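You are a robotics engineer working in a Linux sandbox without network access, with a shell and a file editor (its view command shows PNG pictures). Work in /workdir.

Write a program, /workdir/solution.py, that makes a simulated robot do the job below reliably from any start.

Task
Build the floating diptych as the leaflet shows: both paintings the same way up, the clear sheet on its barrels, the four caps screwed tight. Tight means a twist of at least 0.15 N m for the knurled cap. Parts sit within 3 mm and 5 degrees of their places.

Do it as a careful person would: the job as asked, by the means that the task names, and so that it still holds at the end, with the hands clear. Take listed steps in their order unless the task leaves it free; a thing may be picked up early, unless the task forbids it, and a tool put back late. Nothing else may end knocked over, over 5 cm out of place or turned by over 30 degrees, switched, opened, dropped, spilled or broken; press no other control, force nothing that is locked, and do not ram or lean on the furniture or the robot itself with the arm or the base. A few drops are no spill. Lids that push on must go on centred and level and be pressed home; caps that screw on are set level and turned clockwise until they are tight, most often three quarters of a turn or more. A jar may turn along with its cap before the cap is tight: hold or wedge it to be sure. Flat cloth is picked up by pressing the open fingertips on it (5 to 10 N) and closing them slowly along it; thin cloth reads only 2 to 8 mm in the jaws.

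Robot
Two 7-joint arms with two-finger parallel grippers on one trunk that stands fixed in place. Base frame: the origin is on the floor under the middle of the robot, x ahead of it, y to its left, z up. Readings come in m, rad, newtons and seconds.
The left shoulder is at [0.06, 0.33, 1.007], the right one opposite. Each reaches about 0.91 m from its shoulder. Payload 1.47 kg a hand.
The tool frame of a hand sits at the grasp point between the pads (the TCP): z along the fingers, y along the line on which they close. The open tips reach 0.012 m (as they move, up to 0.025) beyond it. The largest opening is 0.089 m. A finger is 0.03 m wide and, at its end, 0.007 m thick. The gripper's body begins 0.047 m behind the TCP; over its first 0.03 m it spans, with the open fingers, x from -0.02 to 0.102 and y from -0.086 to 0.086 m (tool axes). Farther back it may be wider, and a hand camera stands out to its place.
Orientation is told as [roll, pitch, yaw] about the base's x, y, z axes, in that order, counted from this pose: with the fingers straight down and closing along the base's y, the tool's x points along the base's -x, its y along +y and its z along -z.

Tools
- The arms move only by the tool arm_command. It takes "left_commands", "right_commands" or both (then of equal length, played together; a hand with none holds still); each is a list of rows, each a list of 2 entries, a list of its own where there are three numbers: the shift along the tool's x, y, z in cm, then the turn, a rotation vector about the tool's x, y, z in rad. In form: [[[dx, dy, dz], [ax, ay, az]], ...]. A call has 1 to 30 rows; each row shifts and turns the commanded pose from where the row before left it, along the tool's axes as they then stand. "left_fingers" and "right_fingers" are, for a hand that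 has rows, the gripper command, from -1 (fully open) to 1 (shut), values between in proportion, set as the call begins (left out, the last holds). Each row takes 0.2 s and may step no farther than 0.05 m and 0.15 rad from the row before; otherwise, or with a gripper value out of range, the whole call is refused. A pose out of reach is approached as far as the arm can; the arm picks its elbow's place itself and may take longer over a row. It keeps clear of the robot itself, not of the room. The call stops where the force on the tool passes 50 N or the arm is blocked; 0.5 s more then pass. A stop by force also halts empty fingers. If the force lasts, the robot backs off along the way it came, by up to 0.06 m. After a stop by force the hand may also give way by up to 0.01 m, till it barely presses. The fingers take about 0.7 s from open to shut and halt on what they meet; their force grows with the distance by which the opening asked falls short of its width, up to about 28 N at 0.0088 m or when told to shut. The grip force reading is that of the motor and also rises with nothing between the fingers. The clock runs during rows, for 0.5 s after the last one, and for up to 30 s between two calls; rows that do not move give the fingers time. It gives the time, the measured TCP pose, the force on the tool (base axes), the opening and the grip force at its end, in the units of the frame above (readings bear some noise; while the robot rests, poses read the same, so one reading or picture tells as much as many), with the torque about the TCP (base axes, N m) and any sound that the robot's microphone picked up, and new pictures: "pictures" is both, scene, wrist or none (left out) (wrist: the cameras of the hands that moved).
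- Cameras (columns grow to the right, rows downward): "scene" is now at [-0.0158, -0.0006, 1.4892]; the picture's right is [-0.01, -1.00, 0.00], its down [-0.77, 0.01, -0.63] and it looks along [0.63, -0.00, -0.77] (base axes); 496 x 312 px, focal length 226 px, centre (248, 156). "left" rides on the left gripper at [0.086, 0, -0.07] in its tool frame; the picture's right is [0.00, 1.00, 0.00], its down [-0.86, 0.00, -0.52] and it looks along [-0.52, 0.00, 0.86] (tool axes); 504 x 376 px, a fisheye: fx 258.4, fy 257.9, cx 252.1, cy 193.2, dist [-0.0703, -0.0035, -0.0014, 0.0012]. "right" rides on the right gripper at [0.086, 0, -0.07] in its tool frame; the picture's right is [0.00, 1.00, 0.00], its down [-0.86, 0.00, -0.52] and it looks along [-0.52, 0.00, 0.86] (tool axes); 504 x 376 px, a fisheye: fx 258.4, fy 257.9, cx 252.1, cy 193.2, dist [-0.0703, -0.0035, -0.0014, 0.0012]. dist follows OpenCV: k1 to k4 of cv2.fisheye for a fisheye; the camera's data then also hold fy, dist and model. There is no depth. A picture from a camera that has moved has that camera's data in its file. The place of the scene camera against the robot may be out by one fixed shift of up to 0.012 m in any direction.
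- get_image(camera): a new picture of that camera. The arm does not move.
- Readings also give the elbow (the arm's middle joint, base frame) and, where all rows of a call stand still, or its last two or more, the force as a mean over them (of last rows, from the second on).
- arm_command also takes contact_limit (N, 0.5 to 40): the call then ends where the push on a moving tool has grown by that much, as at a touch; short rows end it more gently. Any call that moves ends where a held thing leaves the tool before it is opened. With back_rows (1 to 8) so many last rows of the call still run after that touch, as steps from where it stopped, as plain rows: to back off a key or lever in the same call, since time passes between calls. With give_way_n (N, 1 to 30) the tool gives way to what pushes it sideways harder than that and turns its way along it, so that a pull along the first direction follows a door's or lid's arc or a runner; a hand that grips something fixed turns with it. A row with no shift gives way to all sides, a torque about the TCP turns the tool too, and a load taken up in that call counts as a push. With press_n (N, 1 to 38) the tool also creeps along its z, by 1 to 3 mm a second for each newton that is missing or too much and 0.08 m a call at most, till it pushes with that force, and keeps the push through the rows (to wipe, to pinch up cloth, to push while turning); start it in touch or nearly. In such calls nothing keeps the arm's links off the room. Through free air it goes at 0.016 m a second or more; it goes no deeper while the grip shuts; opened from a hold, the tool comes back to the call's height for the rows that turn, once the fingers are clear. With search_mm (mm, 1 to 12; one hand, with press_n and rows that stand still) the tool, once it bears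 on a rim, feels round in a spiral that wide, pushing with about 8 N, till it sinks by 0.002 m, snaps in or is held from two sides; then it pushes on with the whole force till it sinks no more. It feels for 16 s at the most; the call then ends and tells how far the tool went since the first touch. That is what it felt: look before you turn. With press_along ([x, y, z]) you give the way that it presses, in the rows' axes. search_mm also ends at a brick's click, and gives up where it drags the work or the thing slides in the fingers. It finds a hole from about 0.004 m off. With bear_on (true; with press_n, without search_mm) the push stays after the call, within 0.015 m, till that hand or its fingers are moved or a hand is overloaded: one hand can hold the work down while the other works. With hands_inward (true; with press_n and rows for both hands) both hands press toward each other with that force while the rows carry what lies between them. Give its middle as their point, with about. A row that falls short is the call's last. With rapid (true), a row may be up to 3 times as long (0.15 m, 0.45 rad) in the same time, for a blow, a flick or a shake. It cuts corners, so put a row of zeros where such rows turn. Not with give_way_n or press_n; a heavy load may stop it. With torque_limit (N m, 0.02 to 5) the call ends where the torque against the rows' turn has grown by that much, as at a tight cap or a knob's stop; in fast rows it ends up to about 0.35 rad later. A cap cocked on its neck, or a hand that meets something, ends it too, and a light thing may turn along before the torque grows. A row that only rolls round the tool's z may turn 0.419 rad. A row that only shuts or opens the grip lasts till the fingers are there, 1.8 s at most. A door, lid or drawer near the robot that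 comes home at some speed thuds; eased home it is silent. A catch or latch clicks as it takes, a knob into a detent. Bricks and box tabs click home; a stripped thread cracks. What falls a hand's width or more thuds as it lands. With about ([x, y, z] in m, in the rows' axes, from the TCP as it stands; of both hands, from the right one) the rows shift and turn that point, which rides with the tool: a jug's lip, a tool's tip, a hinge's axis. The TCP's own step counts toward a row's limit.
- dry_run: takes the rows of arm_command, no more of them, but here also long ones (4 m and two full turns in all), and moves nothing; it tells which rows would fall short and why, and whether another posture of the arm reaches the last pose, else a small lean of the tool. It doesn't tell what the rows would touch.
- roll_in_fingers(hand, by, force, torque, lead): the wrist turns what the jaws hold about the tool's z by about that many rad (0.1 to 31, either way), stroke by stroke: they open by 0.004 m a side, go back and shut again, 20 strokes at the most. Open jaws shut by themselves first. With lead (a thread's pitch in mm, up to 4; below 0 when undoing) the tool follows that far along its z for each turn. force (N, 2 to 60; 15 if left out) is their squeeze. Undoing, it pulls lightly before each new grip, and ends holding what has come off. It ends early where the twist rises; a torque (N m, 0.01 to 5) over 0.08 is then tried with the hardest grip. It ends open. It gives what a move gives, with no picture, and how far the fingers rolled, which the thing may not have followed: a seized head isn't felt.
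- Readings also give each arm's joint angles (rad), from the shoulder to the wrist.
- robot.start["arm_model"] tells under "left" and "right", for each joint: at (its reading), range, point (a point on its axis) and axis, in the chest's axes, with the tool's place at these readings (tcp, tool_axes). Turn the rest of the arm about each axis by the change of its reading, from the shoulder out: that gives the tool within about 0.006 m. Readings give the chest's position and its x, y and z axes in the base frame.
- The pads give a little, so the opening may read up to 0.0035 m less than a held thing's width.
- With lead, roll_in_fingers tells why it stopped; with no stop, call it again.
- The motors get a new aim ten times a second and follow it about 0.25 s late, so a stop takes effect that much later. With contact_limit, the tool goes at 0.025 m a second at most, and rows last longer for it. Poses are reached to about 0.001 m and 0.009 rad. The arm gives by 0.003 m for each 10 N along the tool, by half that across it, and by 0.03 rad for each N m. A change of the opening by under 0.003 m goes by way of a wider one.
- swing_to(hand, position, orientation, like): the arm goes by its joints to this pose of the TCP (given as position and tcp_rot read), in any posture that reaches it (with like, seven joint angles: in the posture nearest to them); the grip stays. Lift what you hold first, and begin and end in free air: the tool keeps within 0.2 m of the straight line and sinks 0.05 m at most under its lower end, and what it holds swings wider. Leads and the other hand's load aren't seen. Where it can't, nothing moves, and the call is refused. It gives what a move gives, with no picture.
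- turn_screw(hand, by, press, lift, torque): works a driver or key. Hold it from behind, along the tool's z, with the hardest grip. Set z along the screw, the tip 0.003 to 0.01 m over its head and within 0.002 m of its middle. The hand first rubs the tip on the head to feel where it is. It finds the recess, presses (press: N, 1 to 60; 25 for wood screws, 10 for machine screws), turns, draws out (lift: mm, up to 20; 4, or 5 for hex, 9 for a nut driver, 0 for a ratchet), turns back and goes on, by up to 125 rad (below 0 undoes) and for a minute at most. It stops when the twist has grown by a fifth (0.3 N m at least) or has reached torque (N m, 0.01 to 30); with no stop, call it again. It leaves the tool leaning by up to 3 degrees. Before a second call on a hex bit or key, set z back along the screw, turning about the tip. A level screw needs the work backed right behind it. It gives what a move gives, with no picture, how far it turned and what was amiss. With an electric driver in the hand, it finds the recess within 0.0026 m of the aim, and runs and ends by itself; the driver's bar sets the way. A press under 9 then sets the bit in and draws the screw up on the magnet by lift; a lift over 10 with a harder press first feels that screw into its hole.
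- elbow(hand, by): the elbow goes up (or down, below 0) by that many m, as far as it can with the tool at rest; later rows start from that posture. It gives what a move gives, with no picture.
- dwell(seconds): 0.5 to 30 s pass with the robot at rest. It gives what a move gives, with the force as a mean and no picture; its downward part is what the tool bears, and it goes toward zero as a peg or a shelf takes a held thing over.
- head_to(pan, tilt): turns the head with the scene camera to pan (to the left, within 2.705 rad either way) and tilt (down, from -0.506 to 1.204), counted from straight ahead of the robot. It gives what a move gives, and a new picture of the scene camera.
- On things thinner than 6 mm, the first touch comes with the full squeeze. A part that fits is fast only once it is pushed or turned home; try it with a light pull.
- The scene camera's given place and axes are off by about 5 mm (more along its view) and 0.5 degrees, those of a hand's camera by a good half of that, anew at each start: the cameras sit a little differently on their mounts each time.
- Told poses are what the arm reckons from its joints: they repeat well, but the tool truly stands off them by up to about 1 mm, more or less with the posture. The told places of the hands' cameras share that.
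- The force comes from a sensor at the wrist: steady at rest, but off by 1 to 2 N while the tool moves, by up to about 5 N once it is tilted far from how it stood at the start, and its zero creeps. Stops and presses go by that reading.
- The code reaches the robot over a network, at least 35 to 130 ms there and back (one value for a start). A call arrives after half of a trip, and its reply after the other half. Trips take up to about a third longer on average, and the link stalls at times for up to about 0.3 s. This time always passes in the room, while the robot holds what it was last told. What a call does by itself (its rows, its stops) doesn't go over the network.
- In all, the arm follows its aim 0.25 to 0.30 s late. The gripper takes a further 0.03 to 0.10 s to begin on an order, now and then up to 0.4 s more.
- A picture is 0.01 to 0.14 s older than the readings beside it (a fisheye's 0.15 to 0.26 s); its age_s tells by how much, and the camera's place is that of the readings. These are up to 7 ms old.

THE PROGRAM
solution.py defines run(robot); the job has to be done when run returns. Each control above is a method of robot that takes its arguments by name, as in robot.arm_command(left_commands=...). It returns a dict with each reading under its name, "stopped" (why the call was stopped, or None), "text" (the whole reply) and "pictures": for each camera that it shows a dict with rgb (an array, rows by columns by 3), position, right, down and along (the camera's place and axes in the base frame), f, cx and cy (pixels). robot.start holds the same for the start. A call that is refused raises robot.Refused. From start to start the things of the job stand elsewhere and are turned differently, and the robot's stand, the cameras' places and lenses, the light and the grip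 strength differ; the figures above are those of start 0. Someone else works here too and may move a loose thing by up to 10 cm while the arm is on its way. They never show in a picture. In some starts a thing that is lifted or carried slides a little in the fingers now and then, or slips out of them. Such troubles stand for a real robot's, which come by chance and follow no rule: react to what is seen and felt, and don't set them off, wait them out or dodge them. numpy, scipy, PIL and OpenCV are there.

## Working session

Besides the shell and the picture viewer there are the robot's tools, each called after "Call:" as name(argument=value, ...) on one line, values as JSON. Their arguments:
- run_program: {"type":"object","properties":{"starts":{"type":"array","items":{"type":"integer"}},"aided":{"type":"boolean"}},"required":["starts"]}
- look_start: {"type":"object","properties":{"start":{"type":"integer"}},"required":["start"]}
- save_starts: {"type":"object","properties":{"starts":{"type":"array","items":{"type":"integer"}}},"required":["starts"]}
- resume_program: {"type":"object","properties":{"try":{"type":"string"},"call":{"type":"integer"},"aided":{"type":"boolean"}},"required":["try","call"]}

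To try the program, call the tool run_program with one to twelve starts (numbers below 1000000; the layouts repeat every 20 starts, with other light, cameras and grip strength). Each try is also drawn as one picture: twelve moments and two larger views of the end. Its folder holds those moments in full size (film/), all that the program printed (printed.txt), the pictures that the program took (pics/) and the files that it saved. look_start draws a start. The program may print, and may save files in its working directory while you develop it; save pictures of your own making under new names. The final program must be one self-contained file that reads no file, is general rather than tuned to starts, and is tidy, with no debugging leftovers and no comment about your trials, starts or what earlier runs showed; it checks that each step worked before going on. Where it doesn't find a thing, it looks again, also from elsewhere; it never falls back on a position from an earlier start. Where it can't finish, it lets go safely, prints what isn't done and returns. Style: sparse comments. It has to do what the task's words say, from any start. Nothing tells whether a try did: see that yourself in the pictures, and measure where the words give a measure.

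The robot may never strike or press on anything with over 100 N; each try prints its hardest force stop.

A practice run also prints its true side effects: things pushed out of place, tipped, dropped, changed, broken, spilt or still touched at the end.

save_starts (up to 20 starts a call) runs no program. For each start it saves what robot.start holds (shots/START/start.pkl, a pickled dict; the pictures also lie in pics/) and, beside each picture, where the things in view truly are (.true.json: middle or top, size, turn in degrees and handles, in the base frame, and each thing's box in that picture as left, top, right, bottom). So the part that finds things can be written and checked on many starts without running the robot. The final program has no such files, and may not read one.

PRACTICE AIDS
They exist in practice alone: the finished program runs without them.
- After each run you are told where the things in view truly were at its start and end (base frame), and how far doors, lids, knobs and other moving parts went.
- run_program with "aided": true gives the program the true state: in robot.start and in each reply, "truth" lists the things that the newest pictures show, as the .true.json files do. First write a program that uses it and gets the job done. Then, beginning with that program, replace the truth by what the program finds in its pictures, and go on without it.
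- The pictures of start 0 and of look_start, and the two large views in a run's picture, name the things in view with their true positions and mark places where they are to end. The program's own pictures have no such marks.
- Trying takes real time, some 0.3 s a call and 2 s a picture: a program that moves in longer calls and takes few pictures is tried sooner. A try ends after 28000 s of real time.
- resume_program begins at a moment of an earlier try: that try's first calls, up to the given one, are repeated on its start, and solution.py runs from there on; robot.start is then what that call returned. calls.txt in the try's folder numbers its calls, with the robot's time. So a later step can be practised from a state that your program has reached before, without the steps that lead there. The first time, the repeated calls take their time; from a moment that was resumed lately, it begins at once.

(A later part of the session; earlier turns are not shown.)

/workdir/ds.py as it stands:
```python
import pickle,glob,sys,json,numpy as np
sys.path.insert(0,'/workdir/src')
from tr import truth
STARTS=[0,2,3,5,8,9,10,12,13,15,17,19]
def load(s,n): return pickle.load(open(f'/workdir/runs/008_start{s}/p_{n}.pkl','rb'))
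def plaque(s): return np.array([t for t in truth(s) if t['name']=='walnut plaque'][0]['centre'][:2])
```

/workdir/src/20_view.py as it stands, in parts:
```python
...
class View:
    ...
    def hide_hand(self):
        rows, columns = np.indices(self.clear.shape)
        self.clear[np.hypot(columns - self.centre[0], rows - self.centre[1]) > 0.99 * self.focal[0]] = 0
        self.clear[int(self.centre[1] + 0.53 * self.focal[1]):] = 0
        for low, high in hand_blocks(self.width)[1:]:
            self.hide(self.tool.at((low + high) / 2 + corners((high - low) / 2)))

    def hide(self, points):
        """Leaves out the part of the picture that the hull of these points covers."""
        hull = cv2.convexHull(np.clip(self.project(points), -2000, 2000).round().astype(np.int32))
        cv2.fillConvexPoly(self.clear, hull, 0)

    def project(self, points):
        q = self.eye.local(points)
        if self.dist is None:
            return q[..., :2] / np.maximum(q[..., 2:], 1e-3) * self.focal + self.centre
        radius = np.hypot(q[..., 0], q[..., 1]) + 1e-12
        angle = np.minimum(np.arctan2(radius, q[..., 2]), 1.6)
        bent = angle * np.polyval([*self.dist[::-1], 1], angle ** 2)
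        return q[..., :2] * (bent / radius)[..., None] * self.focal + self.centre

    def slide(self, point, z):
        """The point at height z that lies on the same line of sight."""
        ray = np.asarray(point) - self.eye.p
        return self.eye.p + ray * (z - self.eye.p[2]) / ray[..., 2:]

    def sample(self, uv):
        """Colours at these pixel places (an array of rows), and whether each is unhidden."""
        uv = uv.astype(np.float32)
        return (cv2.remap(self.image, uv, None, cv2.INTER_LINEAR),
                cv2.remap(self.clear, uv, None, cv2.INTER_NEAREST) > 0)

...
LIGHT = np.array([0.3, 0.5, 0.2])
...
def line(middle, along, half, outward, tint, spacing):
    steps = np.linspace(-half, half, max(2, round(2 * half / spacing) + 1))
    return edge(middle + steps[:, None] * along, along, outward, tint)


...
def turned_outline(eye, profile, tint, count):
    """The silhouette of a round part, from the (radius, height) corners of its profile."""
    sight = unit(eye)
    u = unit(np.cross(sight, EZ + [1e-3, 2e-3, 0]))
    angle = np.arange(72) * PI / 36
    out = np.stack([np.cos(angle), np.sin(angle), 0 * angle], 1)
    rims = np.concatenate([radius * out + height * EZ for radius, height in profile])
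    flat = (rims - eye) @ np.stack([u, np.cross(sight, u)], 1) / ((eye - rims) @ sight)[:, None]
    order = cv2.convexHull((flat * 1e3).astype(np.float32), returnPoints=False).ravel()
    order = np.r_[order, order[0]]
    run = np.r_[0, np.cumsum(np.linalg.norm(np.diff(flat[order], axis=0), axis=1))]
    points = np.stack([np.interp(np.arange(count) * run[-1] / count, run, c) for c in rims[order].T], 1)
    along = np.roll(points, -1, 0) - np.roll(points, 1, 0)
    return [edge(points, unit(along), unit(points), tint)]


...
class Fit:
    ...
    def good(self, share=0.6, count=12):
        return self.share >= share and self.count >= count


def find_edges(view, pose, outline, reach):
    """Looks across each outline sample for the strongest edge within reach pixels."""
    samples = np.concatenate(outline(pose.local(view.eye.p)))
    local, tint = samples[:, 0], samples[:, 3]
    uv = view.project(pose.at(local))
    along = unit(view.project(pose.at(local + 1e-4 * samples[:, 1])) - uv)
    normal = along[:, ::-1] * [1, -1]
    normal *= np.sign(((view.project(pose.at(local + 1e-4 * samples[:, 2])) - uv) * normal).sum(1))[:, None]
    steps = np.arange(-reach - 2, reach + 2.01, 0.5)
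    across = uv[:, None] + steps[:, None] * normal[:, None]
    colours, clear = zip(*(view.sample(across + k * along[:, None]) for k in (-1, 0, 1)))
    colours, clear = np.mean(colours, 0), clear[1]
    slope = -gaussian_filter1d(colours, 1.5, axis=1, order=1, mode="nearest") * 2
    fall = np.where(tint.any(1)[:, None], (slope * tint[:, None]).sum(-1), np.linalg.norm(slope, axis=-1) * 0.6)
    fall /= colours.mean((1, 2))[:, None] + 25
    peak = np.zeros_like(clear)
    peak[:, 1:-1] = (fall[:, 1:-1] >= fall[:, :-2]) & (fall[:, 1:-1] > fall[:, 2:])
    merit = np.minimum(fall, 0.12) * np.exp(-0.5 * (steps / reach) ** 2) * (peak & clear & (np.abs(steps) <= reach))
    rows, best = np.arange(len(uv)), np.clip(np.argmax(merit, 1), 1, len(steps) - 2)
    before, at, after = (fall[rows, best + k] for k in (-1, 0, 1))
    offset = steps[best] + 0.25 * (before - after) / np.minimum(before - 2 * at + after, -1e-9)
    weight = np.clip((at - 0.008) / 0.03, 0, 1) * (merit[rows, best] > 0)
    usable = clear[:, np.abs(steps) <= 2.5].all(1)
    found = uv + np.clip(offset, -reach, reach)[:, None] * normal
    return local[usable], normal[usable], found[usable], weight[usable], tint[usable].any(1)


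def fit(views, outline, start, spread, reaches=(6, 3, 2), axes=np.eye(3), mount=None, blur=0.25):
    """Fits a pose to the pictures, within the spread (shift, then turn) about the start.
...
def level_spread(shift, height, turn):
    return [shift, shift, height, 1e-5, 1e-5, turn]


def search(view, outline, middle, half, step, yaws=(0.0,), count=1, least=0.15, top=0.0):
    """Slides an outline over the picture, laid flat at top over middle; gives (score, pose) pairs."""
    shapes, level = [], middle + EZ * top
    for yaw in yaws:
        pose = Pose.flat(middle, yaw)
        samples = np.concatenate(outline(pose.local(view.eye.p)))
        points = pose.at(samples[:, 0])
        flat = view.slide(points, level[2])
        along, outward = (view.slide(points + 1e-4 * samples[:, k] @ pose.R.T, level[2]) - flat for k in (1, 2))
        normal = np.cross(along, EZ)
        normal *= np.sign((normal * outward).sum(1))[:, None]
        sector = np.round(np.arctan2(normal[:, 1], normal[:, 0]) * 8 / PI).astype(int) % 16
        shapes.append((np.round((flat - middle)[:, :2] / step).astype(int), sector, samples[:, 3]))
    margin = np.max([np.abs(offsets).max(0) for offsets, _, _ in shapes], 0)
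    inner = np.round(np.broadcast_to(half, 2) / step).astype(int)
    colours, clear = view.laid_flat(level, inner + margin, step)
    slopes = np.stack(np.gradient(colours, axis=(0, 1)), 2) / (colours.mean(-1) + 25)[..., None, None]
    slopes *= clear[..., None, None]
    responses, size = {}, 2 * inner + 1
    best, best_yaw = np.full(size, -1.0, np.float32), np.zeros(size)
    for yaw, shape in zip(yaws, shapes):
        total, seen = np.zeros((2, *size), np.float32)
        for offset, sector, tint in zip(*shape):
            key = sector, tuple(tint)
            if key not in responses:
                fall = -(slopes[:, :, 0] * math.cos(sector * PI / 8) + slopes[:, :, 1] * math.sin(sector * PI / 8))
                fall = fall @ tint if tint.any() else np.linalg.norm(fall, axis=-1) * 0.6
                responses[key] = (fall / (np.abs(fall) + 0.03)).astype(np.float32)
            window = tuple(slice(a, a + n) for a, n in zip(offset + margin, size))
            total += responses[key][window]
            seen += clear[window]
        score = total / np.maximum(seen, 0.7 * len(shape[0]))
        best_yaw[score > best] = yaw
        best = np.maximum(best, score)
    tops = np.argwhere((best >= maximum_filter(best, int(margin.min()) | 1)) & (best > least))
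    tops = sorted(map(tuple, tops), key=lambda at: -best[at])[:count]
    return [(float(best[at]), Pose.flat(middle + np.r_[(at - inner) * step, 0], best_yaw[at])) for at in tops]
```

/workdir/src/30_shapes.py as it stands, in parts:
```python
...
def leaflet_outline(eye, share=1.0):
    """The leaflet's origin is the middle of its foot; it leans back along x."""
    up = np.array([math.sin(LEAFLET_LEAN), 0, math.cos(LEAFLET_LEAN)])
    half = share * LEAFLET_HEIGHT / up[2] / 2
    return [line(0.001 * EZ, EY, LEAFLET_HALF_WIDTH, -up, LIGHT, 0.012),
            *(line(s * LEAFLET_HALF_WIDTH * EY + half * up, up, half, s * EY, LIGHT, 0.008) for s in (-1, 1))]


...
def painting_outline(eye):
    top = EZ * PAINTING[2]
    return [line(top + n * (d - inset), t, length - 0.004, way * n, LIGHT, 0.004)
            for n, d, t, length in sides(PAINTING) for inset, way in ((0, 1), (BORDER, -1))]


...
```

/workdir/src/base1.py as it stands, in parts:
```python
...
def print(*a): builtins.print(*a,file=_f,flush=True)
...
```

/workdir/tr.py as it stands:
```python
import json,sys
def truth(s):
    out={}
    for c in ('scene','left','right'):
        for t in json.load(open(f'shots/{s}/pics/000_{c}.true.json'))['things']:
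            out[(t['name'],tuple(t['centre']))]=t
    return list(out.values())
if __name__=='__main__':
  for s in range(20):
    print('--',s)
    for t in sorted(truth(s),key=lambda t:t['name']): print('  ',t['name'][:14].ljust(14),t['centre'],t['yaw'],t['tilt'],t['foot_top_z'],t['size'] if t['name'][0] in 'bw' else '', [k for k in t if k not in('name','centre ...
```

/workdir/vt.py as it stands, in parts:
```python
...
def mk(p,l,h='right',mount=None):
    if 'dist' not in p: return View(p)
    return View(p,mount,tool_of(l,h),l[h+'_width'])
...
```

```bash
cd /workdir && cat > src/10_head.py <<'EOF'
"""Builds the floating diptych: paintings, spacer barrels, clear sheet, knurled caps.

Poses come from fitting the things' outlines to pictures of the hand cameras, whose mounts
are first calibrated on the plaque. One hand fetches each small part; both carry the sheet.
"""
import functools
import itertools
import math
from dataclasses import dataclass
from typing import Callable

import cv2
import numpy as np
from scipy.ndimage import gaussian_filter1d, maximum_filter
from scipy.spatial.transform import Rotation

cv2.setNumThreads(1)

PI = math.pi
EX, EY, EZ = np.eye(3)

# The kit, in metres. Boxes are given by half sizes; the plaque's x points to the paintings' skies.
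PLAQUE = np.array([0.080, 0.110, 0.009])
POCKET = np.array([0.046, 0.029, 0.002])
POCKET_Y = {"summer": 0.037, "evening": -0.037}
STUDS = [np.array([x, y, 0.0]) for x in (0.06, -0.06) for y in (0.09, -0.09)]
STUD_HEIGHT = 0.033
CANVAS = np.array([0.045, 0.028, 0.0075])
BORDER = 0.002
SHEET = np.array([0.080, 0.110, 0.002])
SHEET_STAND = 0.045
BOARD = np.array([0.165, 0.440, 0.0045])
BARREL_R, BARREL_BORE, BARREL_H = 0.0095, 0.0033, 0.022
CAP_R, CAP_H = 0.0125, 0.014
THREAD_LENGTH, THREAD_LEAD_MM = 0.003, 0.8
LEAFLET_HALF_WIDTH, LEAFLET_HEIGHT, LEAFLET_DEPTH, LEAFLET_LEAN = 0.21, 0.265, 0.195, 0.48
TABLE_GUESS = 0.74

FULL_OPENING = 0.0889
CRUISE = 0.07
TIGHT = 0.25


class Mishap(Exception):
    """A step went wrong and can be tried again."""


class Stuck(Exception):
    """The job can't be finished."""


# ---------------------------------------------------------------- geometry

def rot(vector):
    return cv2.Rodrigues(np.asarray(vector, float))[0]


def rotvec(matrix):
    return Rotation.from_matrix(matrix).as_rotvec()


def norm(v):
    return np.linalg.norm(v, axis=-1)


def unit(v):
    return v / (norm(v)[..., None] + 1e-12)


def wrap(angle):
    return (angle + PI) % (2 * PI) - PI


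def heading(v):
    return math.atan2(v[1], v[0])


def apart(a, b):
    return math.hypot(a[0] - b[0], a[1] - b[1])


def corners(half):
    return np.array(list(itertools.product((-1, 1), repeat=3))) * half


def turn_between(a, b):
    """The shortest rotation vector from one unit vector to another."""
    return unit(np.cross(a, b)) * math.acos(np.clip(a @ b, -1, 1))


def yaws(middle, count, step):
    return [rot(EZ * (middle + k * step)) for k in range(-count, count + 1)]


def tool_axes(facing, pitch=0.0):
    """Fingers down and the camera toward facing; pitch raises the camera's side."""
    return rot(EZ * facing) @ rot(-EY * pitch) @ np.diag([1.0, -1.0, -1.0])


@dataclass
class Pose:
    p: np.ndarray
    R: np.ndarray

    @staticmethod
    def flat(p, yaw=0.0):
        return Pose(np.array(p, float), rot(EZ * yaw))

    def __matmul__(self, other):
        return Pose(self.at(other.p), self.R @ other.R)

    def at(self, local):
        return self.p + np.asarray(local) @ self.R.T

    def local(self, points):
        return (np.asarray(points) - self.p) @ self.R

    def inverse(self):
        return Pose(-self.p @ self.R, self.R.T)

    def moved(self, shift):
        return Pose(self.p + shift, self.R)

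    def levelled(self):
        return Pose(self.p, rot(turn_between(self.R[:, 2], EZ)) @ self.R)

    def toward(self, other, share):
        return Pose(self.p + share * (other.p - self.p), self.R @ rot(share * rotvec(self.R.T @ other.R)))

    def angle_to(self, other):
        return float(norm(rotvec(self.R.T @ other.R)))

    @property
    def yaw(self):
        return heading(self.R[:, 0])

    @property
    def tilt(self):
        return math.acos(min(1.0, abs(self.R[2, 2])))


def solid(pose, half, round_=False):
    """A box, or a cylinder along z, as a function that gives the distance of points from it."""
    def distance(points):
        q = np.abs(pose.local(points))
        beyond = np.stack([norm(q[..., :2]), q[..., 2]], -1) - half[1:] if round_ else q - half
        return norm(np.maximum(beyond, 0)) + np.minimum(beyond.max(-1), 0)
    return distance


def fingertip(width):
    """How far the fingertips reach beyond the TCP at this opening."""
    return float(np.interp(width, [0, 0.012, 0.025, 0.04, 0.056, 0.07, 0.089],
                           [0.0245, 0.0254, 0.0254, 0.0245, 0.022, 0.0189, 0.0124]))


def finger_blocks(width):
    """The fingers and their links as (low, high) corners in tool axes."""
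    tip, half = fingertip(width), width / 2
    return [(np.minimum(a, b), np.maximum(a, b)) for s in (-1, 1) for a, b in (
        ([-0.015, s * half, tip - 0.012], [0.015, s * (half + 0.0075), tip]),
        ([-0.016, s * half, tip - 0.05], [0.016, s * (half + 0.011), tip - 0.012]),
        ([-0.018, s * half, tip - 0.07], [0.018, s * (half + 0.026), tip - 0.042]),
        ([-0.018, s * half, -0.085], [0.018, s * (half + 0.046), tip - 0.06]))]


@functools.lru_cache(maxsize=None)
def hand_points(*widths):
    """Points that fill the hand, with its fingers at these openings, in tool axes."""
    blocks = [(low, high, 0.012 if high[2] > -0.02 else 0.025) for w in widths for low, high in finger_blocks(w)]
    blocks += [([-0.022, -0.046, -0.15], [0.04, 0.046, -0.047], 0.035),
               ([0.04, -0.025, -0.105], [0.104, 0.025, -0.047], 0.025),
               ([-0.042, -0.042, -0.30], [0.042, 0.042, -0.12], 0.045)]
    return np.array([point for low, high, step in blocks for point in itertools.product(
        *(np.linspace(a, b, math.ceil((b - a) / step) + 1) for a, b in zip(low, high)))])
EOF
python - <<'EOF'
s=open('/workdir/src/20_view.py').read()
s=s.replace('in hand_blocks(self.width)[1:]:','in finger_blocks(self.width):')
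s=s.replace('step, yaws=(0.0,), count=1','step, turns, count=1')
s=s.replace('''    for yaw in yaws:
        pose = Pose.flat(middle, yaw)
''','''    for turn in turns:
        pose = Pose(middle, turn)
''')
s=s.replace('best, best_yaw = np.full(size, -1.0, np.float32), np.zeros(size)','best, best_turn = np.full(size, -1.0, np.float32), np.zeros(size, int)')
s=s.replace('for yaw, shape in zip(yaws, shapes):','for index, shape in enumerate(shapes):').replace('best_yaw[score > best] = yaw','best_turn[score > best] = index')
s=s.replace('Pose.flat(middle + np.r_[(at - inner) * step, 0], best_yaw[at])) for at in tops]','Pose(middle + np.r_[(at - inner) * step, 0], turns[best_turn[at]])) for at in tops]')
s=s.replace('np.linalg.norm(slope, axis=-1)','norm(slope)').replace('np.linalg.norm(fall, axis=-1)','norm(fall)').replace('np.linalg.norm(np.diff(flat[order], axis=0), axis=1)','norm(np.diff(flat[order], axis=0))')
s=s.replace('''    def project(self, points):''','''    def without(self, hulls):
        view = copy.copy(self)
        view.clear = self.clear.copy()
        for points in hulls:
            view.hide(points)
        return view

    def project(self, points):''')
open('/workdir/src/20_view.py','w').write(s)
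h=open('/workdir/src/10_head.py').read().replace('import functools','import copy\nimport functools'); open('/workdir/src/10_head.py','w').write(h)
s=open('/workdir/src/30_shapes.py').read()
s=s.replace('''    top = EZ * PAINTING[2]
    return [line(top + n * (d - inset), t, length - 0.004, way * n, LIGHT, 0.004)
            for n, d, t, length in sides(PAINTING) for inset, way in ((0, 1), (BORDER, -1))]
''','''    """Both edges of the white border, but not the outer one above a side that faces the camera."""
    return [line(EZ * CANVAS[2] + n * (d - inset), t, length - 0.004, way * n, LIGHT, 0.004)
            for n, d, t, length in sides(CANVAS) for inset, way in ((0, 1), (BORDER, -1))
            if inset or eye @ n < d + 0.03 * eye[2]]
''')
s+='''

@dataclass(frozen=True, eq=False)
class Kind:
    """A kind of loose part: its shape, how it is searched for and how it is gripped."""
    name: str
    outline: Callable
    half: np.ndarray
    round: bool
    face: float
    turns: list
    step: float
    least_score: float
    tilts: tuple
    opening: float
    tip_height: float

    @property
    def width(self):
        return 2 * self.half[1]

    def extent(self, axes, direction):
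        """How far the part reaches from its centre in this direction."""
        d = np.abs(direction @ axes)
        return float(np.hypot(*d[:2]) * self.half[0] + d[2] * self.half[2] if self.round else d @ self.half)


PAINTING = Kind("painting", painting_outline, CANVAS, False, face=CANVAS[2], turns=yaws(0, 22, PI / 45),
                step=0.0015, least_score=0.24, tilts=(0.1, 0.19, 0.28), opening=0.074, tip_height=0.006)
BARREL = Kind("barrel", barrel_outline, np.array([BARREL_R, BARREL_R, BARREL_H / 2]), True, face=BARREL_H / 2,
              turns=[np.eye(3)], step=0.0012, least_score=0.45, tilts=(), opening=0.034, tip_height=0.007)
CAP = Kind("cap", cap_outline, np.array([CAP_R, CAP_R, CAP_H / 2]), True, face=0.0,
           turns=[np.eye(3)], step=0.0015, least_score=0.6, tilts=(0.58,), opening=0.042, tip_height=0.003)
LYING = Kind("barrel", lying_barrel_outline, np.array([BARREL_H / 2, BARREL_R, BARREL_R]), False, face=0.0,
             turns=yaws(0, 6, PI / 13), step=0.0015, least_score=0.42, tilts=(), opening=0.036, tip_height=0.003)


@dataclass(eq=False)
class Part:
    kind: Kind
    pose: Pose
    name: str
    score: float = 1.0

    def solid(self):
        return solid(self.pose, self.kind.half, self.kind.round)

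    def hull(self, margin=0.0):
        return self.pose.at(corners(self.kind.half + margin))


def read_painting(view, pose):
    """Tells the paintings apart by the hues of their ends; gives the name and the pose with x to the sky."""
    patch = np.array([[x, y, CANVAS[2]] for x in (0.028, 0.033, 0.038) for y in np.linspace(-0.02, 0.02, 7)])
    hues = []
    for end in (1, -1):
        colours, _ = view.sample(view.project(pose.at(patch * [end, 1, 1]))[None])
        red, green, blue = np.log(np.median(colours[0], 0) + 3)
        hues.append(np.array([red - green, blue - green]))
    match = {"summer": (hues[0] - hues[1]) @ [0.0, 1.0], "evening": (hues[0] - hues[1]) @ [0.95, -0.3]}
    name = max(match, key=lambda n: abs(match[n]))
    return name, pose if match[name] > 0 else pose @ Pose.flat([0, 0, 0], PI)
'''
open('/workdir/src/30_shapes.py','w').write(s)
EOF
cat > src/40_scene.py <<'EOF'


# ---------------------------------------------------------------- what lies where

class Scene:
    """The board, plaque, leaflet and sheet, the loose parts and the parts built in so far."""

    def __init__(self):
        self.board = self.plaque = self.leaflet = self.sheet = None
        self.sheet_on = False
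        self.loose = []
        self.seats = []

    @property
    def table(self):
        return self.board.p[2] - 2 * BOARD[2]

    @property
    def cruise(self):
        return self.board.p[2] + CRUISE

    def built(self):
        return [Part(part.kind, self.plaque @ part.pose, part.name) for part in self.seats]

    def ledges(self):
        """The raised surfaces, from low to high, as (top face, half size, height of the step)."""
        top = self.plaque.moved(EZ * (BARREL_H + 2 * SHEET[2]) * self.sheet_on)
        return [(self.board, BOARD, 2 * BOARD[2]), (top, PLAQUE, top.p[2] - self.board.p[2])]

    def height(self, point):
        tops = [top.p[2] for top, half, _ in self.ledges() if (np.abs(top.local(point)) < half)[:2].all()]
        return max(tops, default=self.table)

    def on_table(self, point):
        x, y, _ = self.board.local(point)
        return -BOARD[0] - 0.06 < x < BOARD[0] + 0.28 and abs(y) < BOARD[1] + 0.25

    def leaflet_hull(self):
        back = LEAFLET_HEIGHT * math.tan(LEAFLET_LEAN)
        return self.leaflet.at([[x, s * (LEAFLET_HALF_WIDTH + 0.003), z] for s in (-1, 1)
                                for x, z in ((-0.003, 0), (back, LEAFLET_HEIGHT), (LEAFLET_DEPTH, 0))])

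    def from_leaflet(self, points):
        half = np.array([LEAFLET_DEPTH / 2, LEAFLET_HALF_WIDTH, LEAFLET_HEIGHT / 2])
        block = solid(self.leaflet @ Pose.flat(half * [1, 0, 1]), half)(points)
        face = self.leaflet.local(points) @ [-math.cos(LEAFLET_LEAN), 0, math.sin(LEAFLET_LEAN)]
        return np.maximum(block, face) - 0.005

    def room(self, points, but=None):
        """The least distance from these points to anything that stands on the table."""
        points = points.reshape(-1, 3)
        least = self.from_leaflet(points).min()
        low = points[points[:, 2] < self.cruise + 0.02]
        if len(low):
            solids = [part.solid() for part in self.loose + self.built() if part is not but]
            solids += [solid(self.plaque.moved(-EZ * 0.013), PLAQUE)]
            solids += [solid(self.plaque @ Pose.flat(stud), np.array([0.003, 0.003, STUD_HEIGHT]), True) for stud in STUDS]
            if self.sheet is not None and not self.sheet_on:
                solids += [solid(self.sheet.moved(-EZ * 0.023), SHEET + EZ * 0.023)]
            least = min(least, *(distance(low).min() for distance in solids))
        return least

    def headroom(self, points):
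        """The least height of these points over the surface below them."""
        floor = np.full(len(points), self.table)
        for top, half, _ in self.ledges():
            floor[(np.abs(top.local(points)) < half + 0.002)[:, :2].all(1)] = top.p[2]
        return (points[:, 2] - floor).min()

    def level_rests(self, view, kind, seen):
        """Where a part on this line of sight would stand on each surface that can bear it."""
        rests = []
        for level in (self.table, *(top.p[2] for top, _, _ in self.ledges())):
            p = view.slide(seen.at(EZ * kind.face), level + kind.half[2] + kind.face) - EZ * kind.face
            if any(abs(self.height(p + nudge) - level) < 1e-4 for nudge in corners(0.004)):
                rests.append(Pose(p, seen.levelled().R))
        return rests or [seen]

    def tipped_rests(self, view, kind, seen):
        """How a part on this line of sight would lie if it leant on the edge of the board or plaque."""
        rests = []
        for top, half, drop in self.ledges():
            local = top.local(seen.p)[:2]
            beyond = np.abs(local) - half[:2]
            way = np.maximum(beyond, 0) if beyond.min() > 0 else beyond == beyond.max()
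            outward = top.R[:, :2] @ unit(way * np.sign(local))
            extent = kind.extent(seen.R, outward)
            if -0.006 < beyond.max() < extent + 0.004:
                for tilt in kind.tilts:
                    axes = rot(np.cross(EZ, outward) * tilt) @ seen.R
                    z = top.p[2] - drop + kind.extent(axes, EZ)
                    rests.append(Pose(view.slide(seen.at(EZ * kind.face), z + kind.face) - axes[:, 2] * kind.face, axes))
        return rests

    def spot(self, view, kinds, middle, half, on_plaque=False):
        """Notes the loose parts that the picture shows about middle."""
        hulls = [self.leaflet_hull(), *(part.hull(0.002) for part in self.built())]
        if not on_plaque:
            hulls.append(self.plaque.at(corners(PLAQUE + 0.002) - EZ * PLAQUE[2]))
        view = view.without(hulls)
        for kind in kinds:
            centre = np.r_[middle[:2], self.table + BOARD[2] + kind.half[2]]
            for score, pose in search(view, kind.outline, centre, half, kind.step, kind.turns, 8, kind.least_score, kind.face):
                found = fit([view], kind.outline, pose, level_spread(0.004, 0.004, 0.1), (3, 2))
                if self.on_table(pose.p) and found.good(0.35 if kind is LYING else 0.5, 40 if kind is PAINTING else 9):
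                    pose, name = self.level_rests(view, kind, found.pose)[0], kind.name
                    if kind is PAINTING:
                        name, pose = read_painting(view, pose)
                    self.note(Part(kind, pose, name, (score - kind.least_score) * found.share))

    def note(self, new):
        """Of two sightings in one place, keeps the likelier."""
        def rank(part):
            return part.score + {PAINTING: 0.3 * (part.score > 0.06), LYING: -0.2}.get(part.kind, 0.0)

        def overlap(a, b):
            return a.solid()(np.r_[b.pose.p[:2], a.pose.p[2]]) < 0.6 * b.kind.half[1]

        rivals = [old for old in self.loose if overlap(old, new) or overlap(new, old)]
        if all(rank(new) > rank(old) for old in rivals):
            self.loose = [old for old in self.loose if old not in rivals] + [new]

    def examine(self, view, part):
        """Measures a part from close by; tells whether it is still there."""
        kind = part.kind
        view = view.without([self.leaflet_hull(), *(built.hull() for built in self.built())])
        turns = kind.turns if kind.round else yaws(part.pose.yaw, 3, 0.05 if kind is PAINTING else 0.15)
        found = search(view, kind.outline, part.pose.p, 0.012, 0.001, turns, top=kind.face)
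        if not found:
            return False
        seen, tries = found[0][1], []
        for rest in self.level_rests(view, kind, seen):
            level = fit([view], kind.outline, rest, level_spread(0.003, 0.001, 0.1), (3, 2, 2))
            pose = Pose(view.slide(level.pose.at(EZ * kind.face), rest.p[2] + kind.face) - EZ * kind.face, level.pose.R)
            tries.append((level.share + 0.06 - 50 * abs(level.pose.p[2] - rest.p[2]), pose, level))
        for rest in self.tipped_rests(view, kind, seen):
            for _, pose in search(view, kind.outline, rest.p, 0.008, 0.001, [rest.R], top=kind.face):
                tipped = fit([view], kind.outline, pose, [0.004, 0.004, 0.0015, 0.1, 0.1, 0.05], (4, 3, 2, 2))
                tries.append((tipped.share, tipped.pose, tipped))
        _, pose, best = max(tries, key=lambda entry: entry[0])
        log("examine", part.name, [(round(m, 2), round(p.tilt, 2), round(f.share, 2), f.count) for m, p, f in tries], round(found[0][0], 2), pose.p, round(pose.yaw, 2))
        if not best.good({PAINTING: 0.75, BARREL: 0.75, CAP: 0.6, LYING: 0.45}[kind]):
            return False
        if kind is PAINTING:
            part.name, pose = read_painting(view, pose)
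        elif found[0][0] < kind.least_score:
            return False
        part.pose, part.score = pose, 1.0
        return True

    def track_plaque(self, view, hidden=()):
        """Measures the plaque anew; gives how far it is from where it was, or None if it isn't seen."""
        view = view.without([*hidden, *(part.hull() for part in self.loose + self.built() if part.kind is not PAINTING)])
        before = self.plaque
        found = fit([view], plaque_outline, before, level_spread(0.0015, 1e-5, 0.015), (5, 3, 2), blur=1e-3)
        if not found.good(0.65, 20):
            for _, pose in search(view, plaque_outline, before.p, 0.13, 0.002, yaws(before.yaw, 16, 0.035), least=0.35):
                found = fit([view], plaque_outline, pose, level_spread(0.004, 1e-5, 0.04), (6, 3, 2), blur=1e-3)
        log("plaque", (found.pose.p - before.p) * 1000, round(found.pose.yaw, 4), round(found.share, 2), found.count, found.error[:2] * 1000)
        if not found.good(0.65, 20):
            return None
        self.plaque = found.pose
        return max(apart(self.plaque.at(stud), before.at(stud)) for stud in STUDS)
EOF
cat > t6.py <<'EOF'
from vt import *
import time
M=pickle.load(open('mounts.pkl','rb'))
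def kind(t):
    n=t['name'].split()[1]
    return LYING if n=='barrel' and t['tilt']>45 else {'painting':PAINTING,'barrel':BARREL,'cap':CAP}[n]
tm=0;E={k:[] for k in(PAINTING,BARREL,CAP,LYING)}
def log(*a): log.last=a
import vt; vt.log=log
for s in STARTS:
    S=Scene(); S.plaque=P=Pose.flat([*plaque(s),0.767]); S.board=P.moved([-0.03,0,-0.018]); parts=[t for t in truth(s) if t['name'].split()[1] in('painting','barrel','cap')]
    v=mk(*load(s,'head'))
    L=search(v,lambda e:leaflet_outline(e,0.3),P.p+[0.2,0,-0.027],(0.15,0.25),0.005,yaws(0,6,0.05))[0][1]
    sv=[mk(*load(s,f'sv{k}'),'right',M[s,'right']) for k in range(3)]
    S.leaflet=fit(sv,leaflet_outline,L,level_spread(0.02,1e-5,0.05),(10,6,3,2)).pose
    t0=time.time()
    for v in sv: S.spot(v,(PAINTING,BARREL,CAP,LYING),v.eye.p+[0,0.06,0],0.26)
    tm+=time.time()-t0
    out=[];used=[]
    for t in sorted(parts,key=lambda t:kind(t).name):
        m=[p for p in S.loose if apart(p.pose.p,t['centre'])<0.012 and p.kind is kind(t)]; used+=m
        ok=m and (kind(t) is not PAINTING or (m[0].name in t['name'] and abs(wrap(m[0].pose.yaw-math.radians(t['yaw']+90)))<0.2))
        out.append(('L' if kind(t) is LYING else kind(t).name[0])+('%.2f'%m[0].score if ok else 'WRONG' if m else 'MISS%s'%(np.array(t['centre'][:2])-plaque(s))))
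    print(s,*out,'FP',sorted([('L' if p.kind is LYING else p.name[0],round(p.score,2)) for p in S.loose if p not in used],key=lambda a:-a[1])[:7])
    for j in range(10):
        try: p,l=load(s,f'o{j}')
        except: continue
        t=l['aim']; k=kind(t); v=mk(p,l,'right',M[s,'right']); c=np.array(t['centre'])
        m=[p for p in S.loose if apart(p.pose.p,c)<0.012 and p.kind is k]
        if not m: continue
        ok=S.examine(v,m[0]); e=(m[0].pose.p-c)*1000; E[k].append(e)
        if not ok or np.abs(e).max()>2.6 or (k is not LYING and abs(m[0].pose.tilt*57.3-t['tilt'])>4): print('   ',j,t['name'],t['tilt'],ok,e,round(m[0].pose.tilt*57.3),log.last[2:4])
print(tm/36,[(np.mean(e,0),np.std(e,0)) for e in E.values()])
EOF
python t6.py
```

```text
Traceback (most recent call last):
  File "/workdir/t6.py", line 14, in <module>
    sv=[mk(*load(s,f'sv{k}'),'right',M[s,'right']) for k in range(3)]
        ~~^^^^^^^^^^^^^^^^^^^^^^^^^^^^^^^^^^^^^^^^
  File "/workdir/vt.py", line 10, in mk
    return View(p,mount,tool_of(l,h),l[h+'_width'])
                        ~~~~~~~^^^^^
  File "/workdir/vt.py", line 7, in tool_of
    def tool_of(l,h): return Pose(np.array(l[h+'_position']),Rotation.from_euler('xyz',l[h+'_tcp_rot']).as_matrix()@DOWN)
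                                                                                                                    ^^^^
NameError: name 'DOWN' is not defined
```

```bash
cd /workdir && sed -i 's/@DOWN)/@tool_axes(PI))/' vt.py && python t6.py
```

```text
0 b0.36 b0.42 L0.17 b0.44 c0.21 c0.14 c0.26 c0.19 pMISS[-0.15  0.13] p0.55 FP [('L', 0.03), ('L', 0.02)]
2 b0.38 b0.36 b0.39 b0.42 c0.27 c0.28 c0.27 c0.29 p0.27 p0.05 FP [('L', 0.22), ('L', 0.08)]
3 L0.34 b0.43 b0.40 b0.46 c0.30 c0.12 c0.26 c0.19 p0.48 p0.34 FP [('L', 0.06)]
    2 knurled cap 30 True [ 0.64 -5.59 -5.  ] 0 ([(np.float64(0.84), 0.0, 0.8, 32), (0.75, 0.51, 0.75, 30)], 0.89)
5 b0.43 b0.41 b0.36 b0.43 c0.30 c0.29 c0.17 c0.27 p0.29 p0.36 FP [('L', 0.11), ('L', 0.08), ('L', 0.06), ('s', 0.01)]
    6 knurled cap 33 False [-4.27 -0.42 -6.  ] 0 ([(np.float64(0.41), 0.0, 0.38, 15), (np.float64(0.55), 0.0, 0.5, 20), (0.82, 0.71, 0.82, 33)], 0.53)
8 b0.47 b0.43 b0.45 b0.45 c0.21 c0.31 c0.19 c0.27 p0.45 p0.28 FP [('L', 0.14), ('e', 0.02)]
9 b0.45 b0.43 b0.42 b0.43 c0.22 c0.27 c0.20 c0.21 p0.22 p0.40 FP [('L', 0.29)]
    9 knurled cap 28 True [0.43 0.84 2.81] 32 ([(np.float64(0.86), 0.0, 0.82, 33), (1.0, 0.57, 1.0, 40)], 0.84)
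10 b0.43 b0.40 b0.45 b0.44 c0.25 c0.26 c0.18 c0.18 p0.43 pMISS[ 0.03 -0.52] FP [('s', 0.14), ('L', 0.05), ('b', 0.01)]
    8 spacer barrel 0 True [ 0.82 -2.73  0.  ] 0 ([(np.float64(1.05), 0.0, 1.0, 40)], 0.86)
12 b0.35 L0.23 b0.43 b0.43 c0.29 c0.29 c0.19 c0.15 p0.12 p0.10 FP [('L', 0.03)]
    0 evening painting 0 True [-0.67  2.64  0.5 ] 0 ([(np.float64(0.94), 0.0, 1.0, 102)], 0.58)
13 b0.47 b0.45 b0.41 b0.46 c0.19 c0.19 c0.18 c0.17 p0.13 p0.26 FP [('L', 0.14), ('L', 0.13), ('L', 0.13), ('L', 0.11), ('L', 0.1), ('L', 0.09), ('e', 0.07)]
    7 summer painting 7 False [ 8.1   0.53 -5.5 ] 0 ([(np.float64(0.55), 0.0, 0.52, 60)], 0.49)
15 b0.43 b0.47 b0.44 b0.45 c0.28 c0.23 c0.30 c0.30 p0.44 p0.29 FP [('L', 0.11), ('s', 0.06), ('L', 0.01)]
17 b0.36 b0.42 b0.39 b0.44 c0.16 c0.21 c0.27 c0.30 p0.00 p0.27 FP [('L', 0.02)]
    6 knurled cap 0 True [ 0.6  -2.77  0.  ] 0 ([(np.float64(0.93), 0.0, 0.88, 35)], 0.87)
19 b0.44 b0.47 b0.45 LMISS[-0.22 -0.19] c0.18 c0.13 c0.19 c0.28 p0.31 p0.44 FP [('L', 0.07), ('b', 0.05), ('b', 0.02), ('e', 0.0), ('b', 0.0)]
0.8262927598423428 [(array([0.4 , 0.32, 0.16]), array([1.74, 0.93, 1.29])), (array([ 0.14, -0.42,  0.  ]), array([0.78, 0.96, 0.  ])), (array([ 0.07, -0.22, -0.14]), array([0.86, 1.32, 1.21])), (array([ 1.3 , -0.36,  0.5 ]), array([0.66, 0.85, 0.  ]))]
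```

```bash
cd /workdir && python - <<'EOF'
s=open('src/40_scene.py').read()
s=s.replace('''            if any(abs(self.height(p + nudge) - level) < 1e-4 for nudge in corners(0.004)):
                rests.append(Pose(p, seen.levelled().R))
''','''            rest = Pose(p, seen.levelled().R)
            footprint = rest.at(corners(kind.half - 0.004))
            if any(abs(self.height(p + nudge) - level) < 1e-4 for nudge in corners(0.004)) \\
                    and max(map(self.height, footprint)) < level + 1e-4:
                rests.append(rest)
''')
s=s.replace('        return rests or [seen]\n','        return rests\n')
s=s.replace('''                if self.on_table(pose.p) and found.good(0.35 if kind is LYING else 0.5, 40 if kind is PAINTING else 9):
                    pose, name = self.level_rests(view, kind, found.pose)[0], kind.name
                    if kind is PAINTING:
                        name, pose = read_painting(view, pose)
                    self.note(Part(kind, pose, name, (score - kind.least_score) * found.share))
''','''                if not (self.on_table(pose.p) and found.good(0.35, 25 if kind is PAINTING else 9)):
                    continue
                pose = (self.level_rests(view, kind, found.pose) or [found.pose])[0]
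                part = Part(kind, pose, kind.name, (score - kind.least_score) * found.share)
                if kind is not PAINTING or read_painting(view, part):
                    self.note(part)
''')
s=s.replace("PAINTING: 0.3 * (part.score > 0.06), LYING: -0.2","PAINTING: 0.35, LYING: -0.2")
s=s.replace('''        for rest in self.tipped_rests(view, kind, seen):''','''        for rest in self.tipped_rests(view, kind, seen) + [seen] * (kind is PAINTING or not tries):''')
s=s.replace("[0.004, 0.004, 0.0015, 0.1, 0.1, 0.05], (4, 3, 2, 2))","[0.004, 0.004, 0.002, 0.1, 0.1, 0.05], (5, 4, 3, 2, 2))")
s=s.replace('''        if kind is PAINTING:
            part.name, pose = read_painting(view, pose)
        elif found[0][0] < kind.least_score:
            return False
        part.pose, part.score = pose, 1.0
        return True
''','''        part.pose, part.score = pose, 1.0
        return read_painting(view, part) if kind is PAINTING else found[0][0] > kind.least_score - 0.1
''')
s=s.replace('[(round(m, 2), round(p.tilt, 2)','[(round(float(m), 2), round(p.tilt, 2)')
open('src/40_scene.py','w').write(s)
s=open('src/30_shapes.py').read()
s=s.replace('''def read_painting(view, pose):
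    """Tells the paintings apart by the hues of their ends; gives the name and the pose with x to the sky."""''','''def read_painting(view, part):
    """Names a painting by the hues of its ends and turns its x to the sky; false if they are alike."""''')
s=s.replace('view.project(pose.at(patch','view.project(part.pose.at(patch')
s=s.replace('''    name = max(match, key=lambda n: abs(match[n]))
    return name, pose if match[name] > 0 else pose @ Pose.flat([0, 0, 0], PI)
''','''    part.name = max(match, key=lambda name: abs(match[name]))
    if match[part.name] < 0:
        part.pose = part.pose @ Pose.flat([0, 0, 0], PI)
    log("read", part.name, {k: round(float(v), 2) for k, v in match.items()})
    return abs(match[part.name]) > 0.25
''').replace('least_score=0.24','least_score=0.19')
open('src/30_shapes.py','w').write(s)
EOF
sed -i 's/^def log(\*a): log.last=a/def log(*a):\n    if a[0]=="read": log.r.append(max(abs(x) for x in a[2].values()))\n    else: log.last=a\nlog.r=[]/' t6.py; echo 'print(np.sort(log.r)[::3])' >> t6.py; python t6.py; python -c "
from ds import *
print([(t['centre'],t['yaw'],t['tilt']) for t in truth(13) if 'summer' in t['name']],plaque(13))"
```

```text
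0 b0.36 b0.42 L0.17 b0.44 c0.21 c0.14 c0.26 c0.19 pMISS[-0.15  0.13] p0.60 FP [('L', 0.03), ('L', 0.02)]
2 b0.38 b0.36 b0.39 b0.42 c0.27 c0.28 c0.27 c0.29 p0.32 p0.09 FP [('L', 0.22), ('L', 0.08), ('e', 0.02)]
3 L0.34 b0.43 b0.40 b0.46 c0.30 c0.12 c0.26 c0.19 p0.53 p0.39 FP [('L', 0.06)]
    2 knurled cap 30 True [ 1.5  -6.69 -7.55] 11 ([(0.75, 0.51, 0.75, 30), (0.88, 0.19, 0.88, 35)], 0.89)
5 b0.43 b0.41 b0.36 b0.43 c0.30 cMISS[ 0.05 -0.42] c0.17 c0.27 p0.34 p0.41 FP [('L', 0.11), ('L', 0.08), ('L', 0.06), ('s', 0.04), ('e', 0.03)]
    6 knurled cap 33 True [1.9  1.12 1.51] 41 ([(0.41, 0.0, 0.38, 15), (0.55, 0.0, 0.5, 20), (0.82, 0.71, 0.82, 33)], 0.53)
8 b0.47 b0.43 b0.45 b0.45 c0.21 c0.31 c0.19 c0.27 p0.50 p0.33 FP [('L', 0.14)]
9 b0.45 b0.43 b0.42 b0.43 c0.22 c0.27 c0.20 c0.21 p0.27 p0.45 FP [('L', 0.29)]
    0 summer painting 0 True [-0.53  1.1   3.11] 1 ([(0.95, 0.0, 1.0, 115), (1.0, 0.01, 1.0, 115)], 0.72)
    5 evening painting 0 True [0.58 0.25 2.66] 1 ([(0.96, 0.0, 1.0, 115), (1.0, 0.01, 1.0, 115)], 0.79)
    9 knurled cap 28 True [0.25 0.34 3.54] 31 ([(1.0, 0.55, 1.0, 40), (0.82, 0.03, 0.82, 33)], 0.84)
10 b0.43 b0.40 b0.45 b0.44 c0.25 c0.26 c0.18 c0.18 p0.48 pMISS[ 0.03 -0.52] FP [('L', 0.09), ('L', 0.07), ('L', 0.05), ('b', 0.01)]
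    8 spacer barrel 0 True [ 0.82 -2.73  0.  ] 0 ([(1.05, 0.0, 1.0, 40)], 0.86)
12 b0.35 L0.23 b0.43 b0.43 c0.29 c0.29 c0.19 c0.15 p0.17 p0.15 FP [('s', 0.03), ('L', 0.03)]
13 b0.47 b0.45 b0.41 b0.46 c0.19 c0.19 c0.18 c0.17 p0.17 p0.31 FP [('L', 0.14), ('L', 0.13), ('L', 0.13), ('L', 0.11), ('L', 0.1), ('L', 0.09), ('s', 0.05)]
15 b0.43 b0.47 b0.44 b0.45 c0.28 c0.23 c0.30 c0.30 p0.49 p0.34 FP [('L', 0.11), ('e', 0.02), ('L', 0.01)]
17 b0.36 b0.42 b0.39 b0.44 c0.16 c0.21 c0.27 c0.30 pMISS[-0.2  -0.35] p0.32 FP [('s', 0.06), ('L', 0.02)]
    6 knurled cap 0 True [ 0.6  -2.77  0.  ] 0 ([(0.93, 0.0, 0.88, 35)], 0.87)
19 b0.44 b0.47 b0.45 LMISS[-0.22 -0.19] c0.18 c0.13 c0.19 c0.28 p0.36 p0.49 FP [('e', 0.07), ('L', 0.07), ('b', 0.05), ('b', 0.02), ('b', 0.0)]
0.8605036801762052 [(array([0.18, 0.35, 0.58]), array([0.52, 0.8 , 1.34])), (array([ 0.14, -0.42,  0.  ]), array([0.78, 0.96, 0.  ])), (array([ 0.26, -0.23,  0.01]), array([0.64, 1.43, 1.28])), (array([ 1.3 , -0.36,  0.5 ]), array([0.66, 0.85, 0.  ]))]
[0.   0.   0.01 0.01 0.01 0.01 0.01 0.01 0.01 0.01 0.01 0.01 0.02 0.02 0.02 0.03 0.04 0.05 0.07 0.08 0.08 0.1  0.11 0.15 0.17 0.18 0.2  0.21 0.27 0.36 0.4  0.42 0.44
 0.49 0.49 0.5  0.5  0.51 0.51 0.52 0.52 0.53 0.53 0.54 0.63 0.65 0.66 0.69 0.69 0.7  0.7  0.71 0.71 0.73 0.74]
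[([0.696, -0.257, 0.753], -99.0, 7)] [0.535 0.02 ]
```

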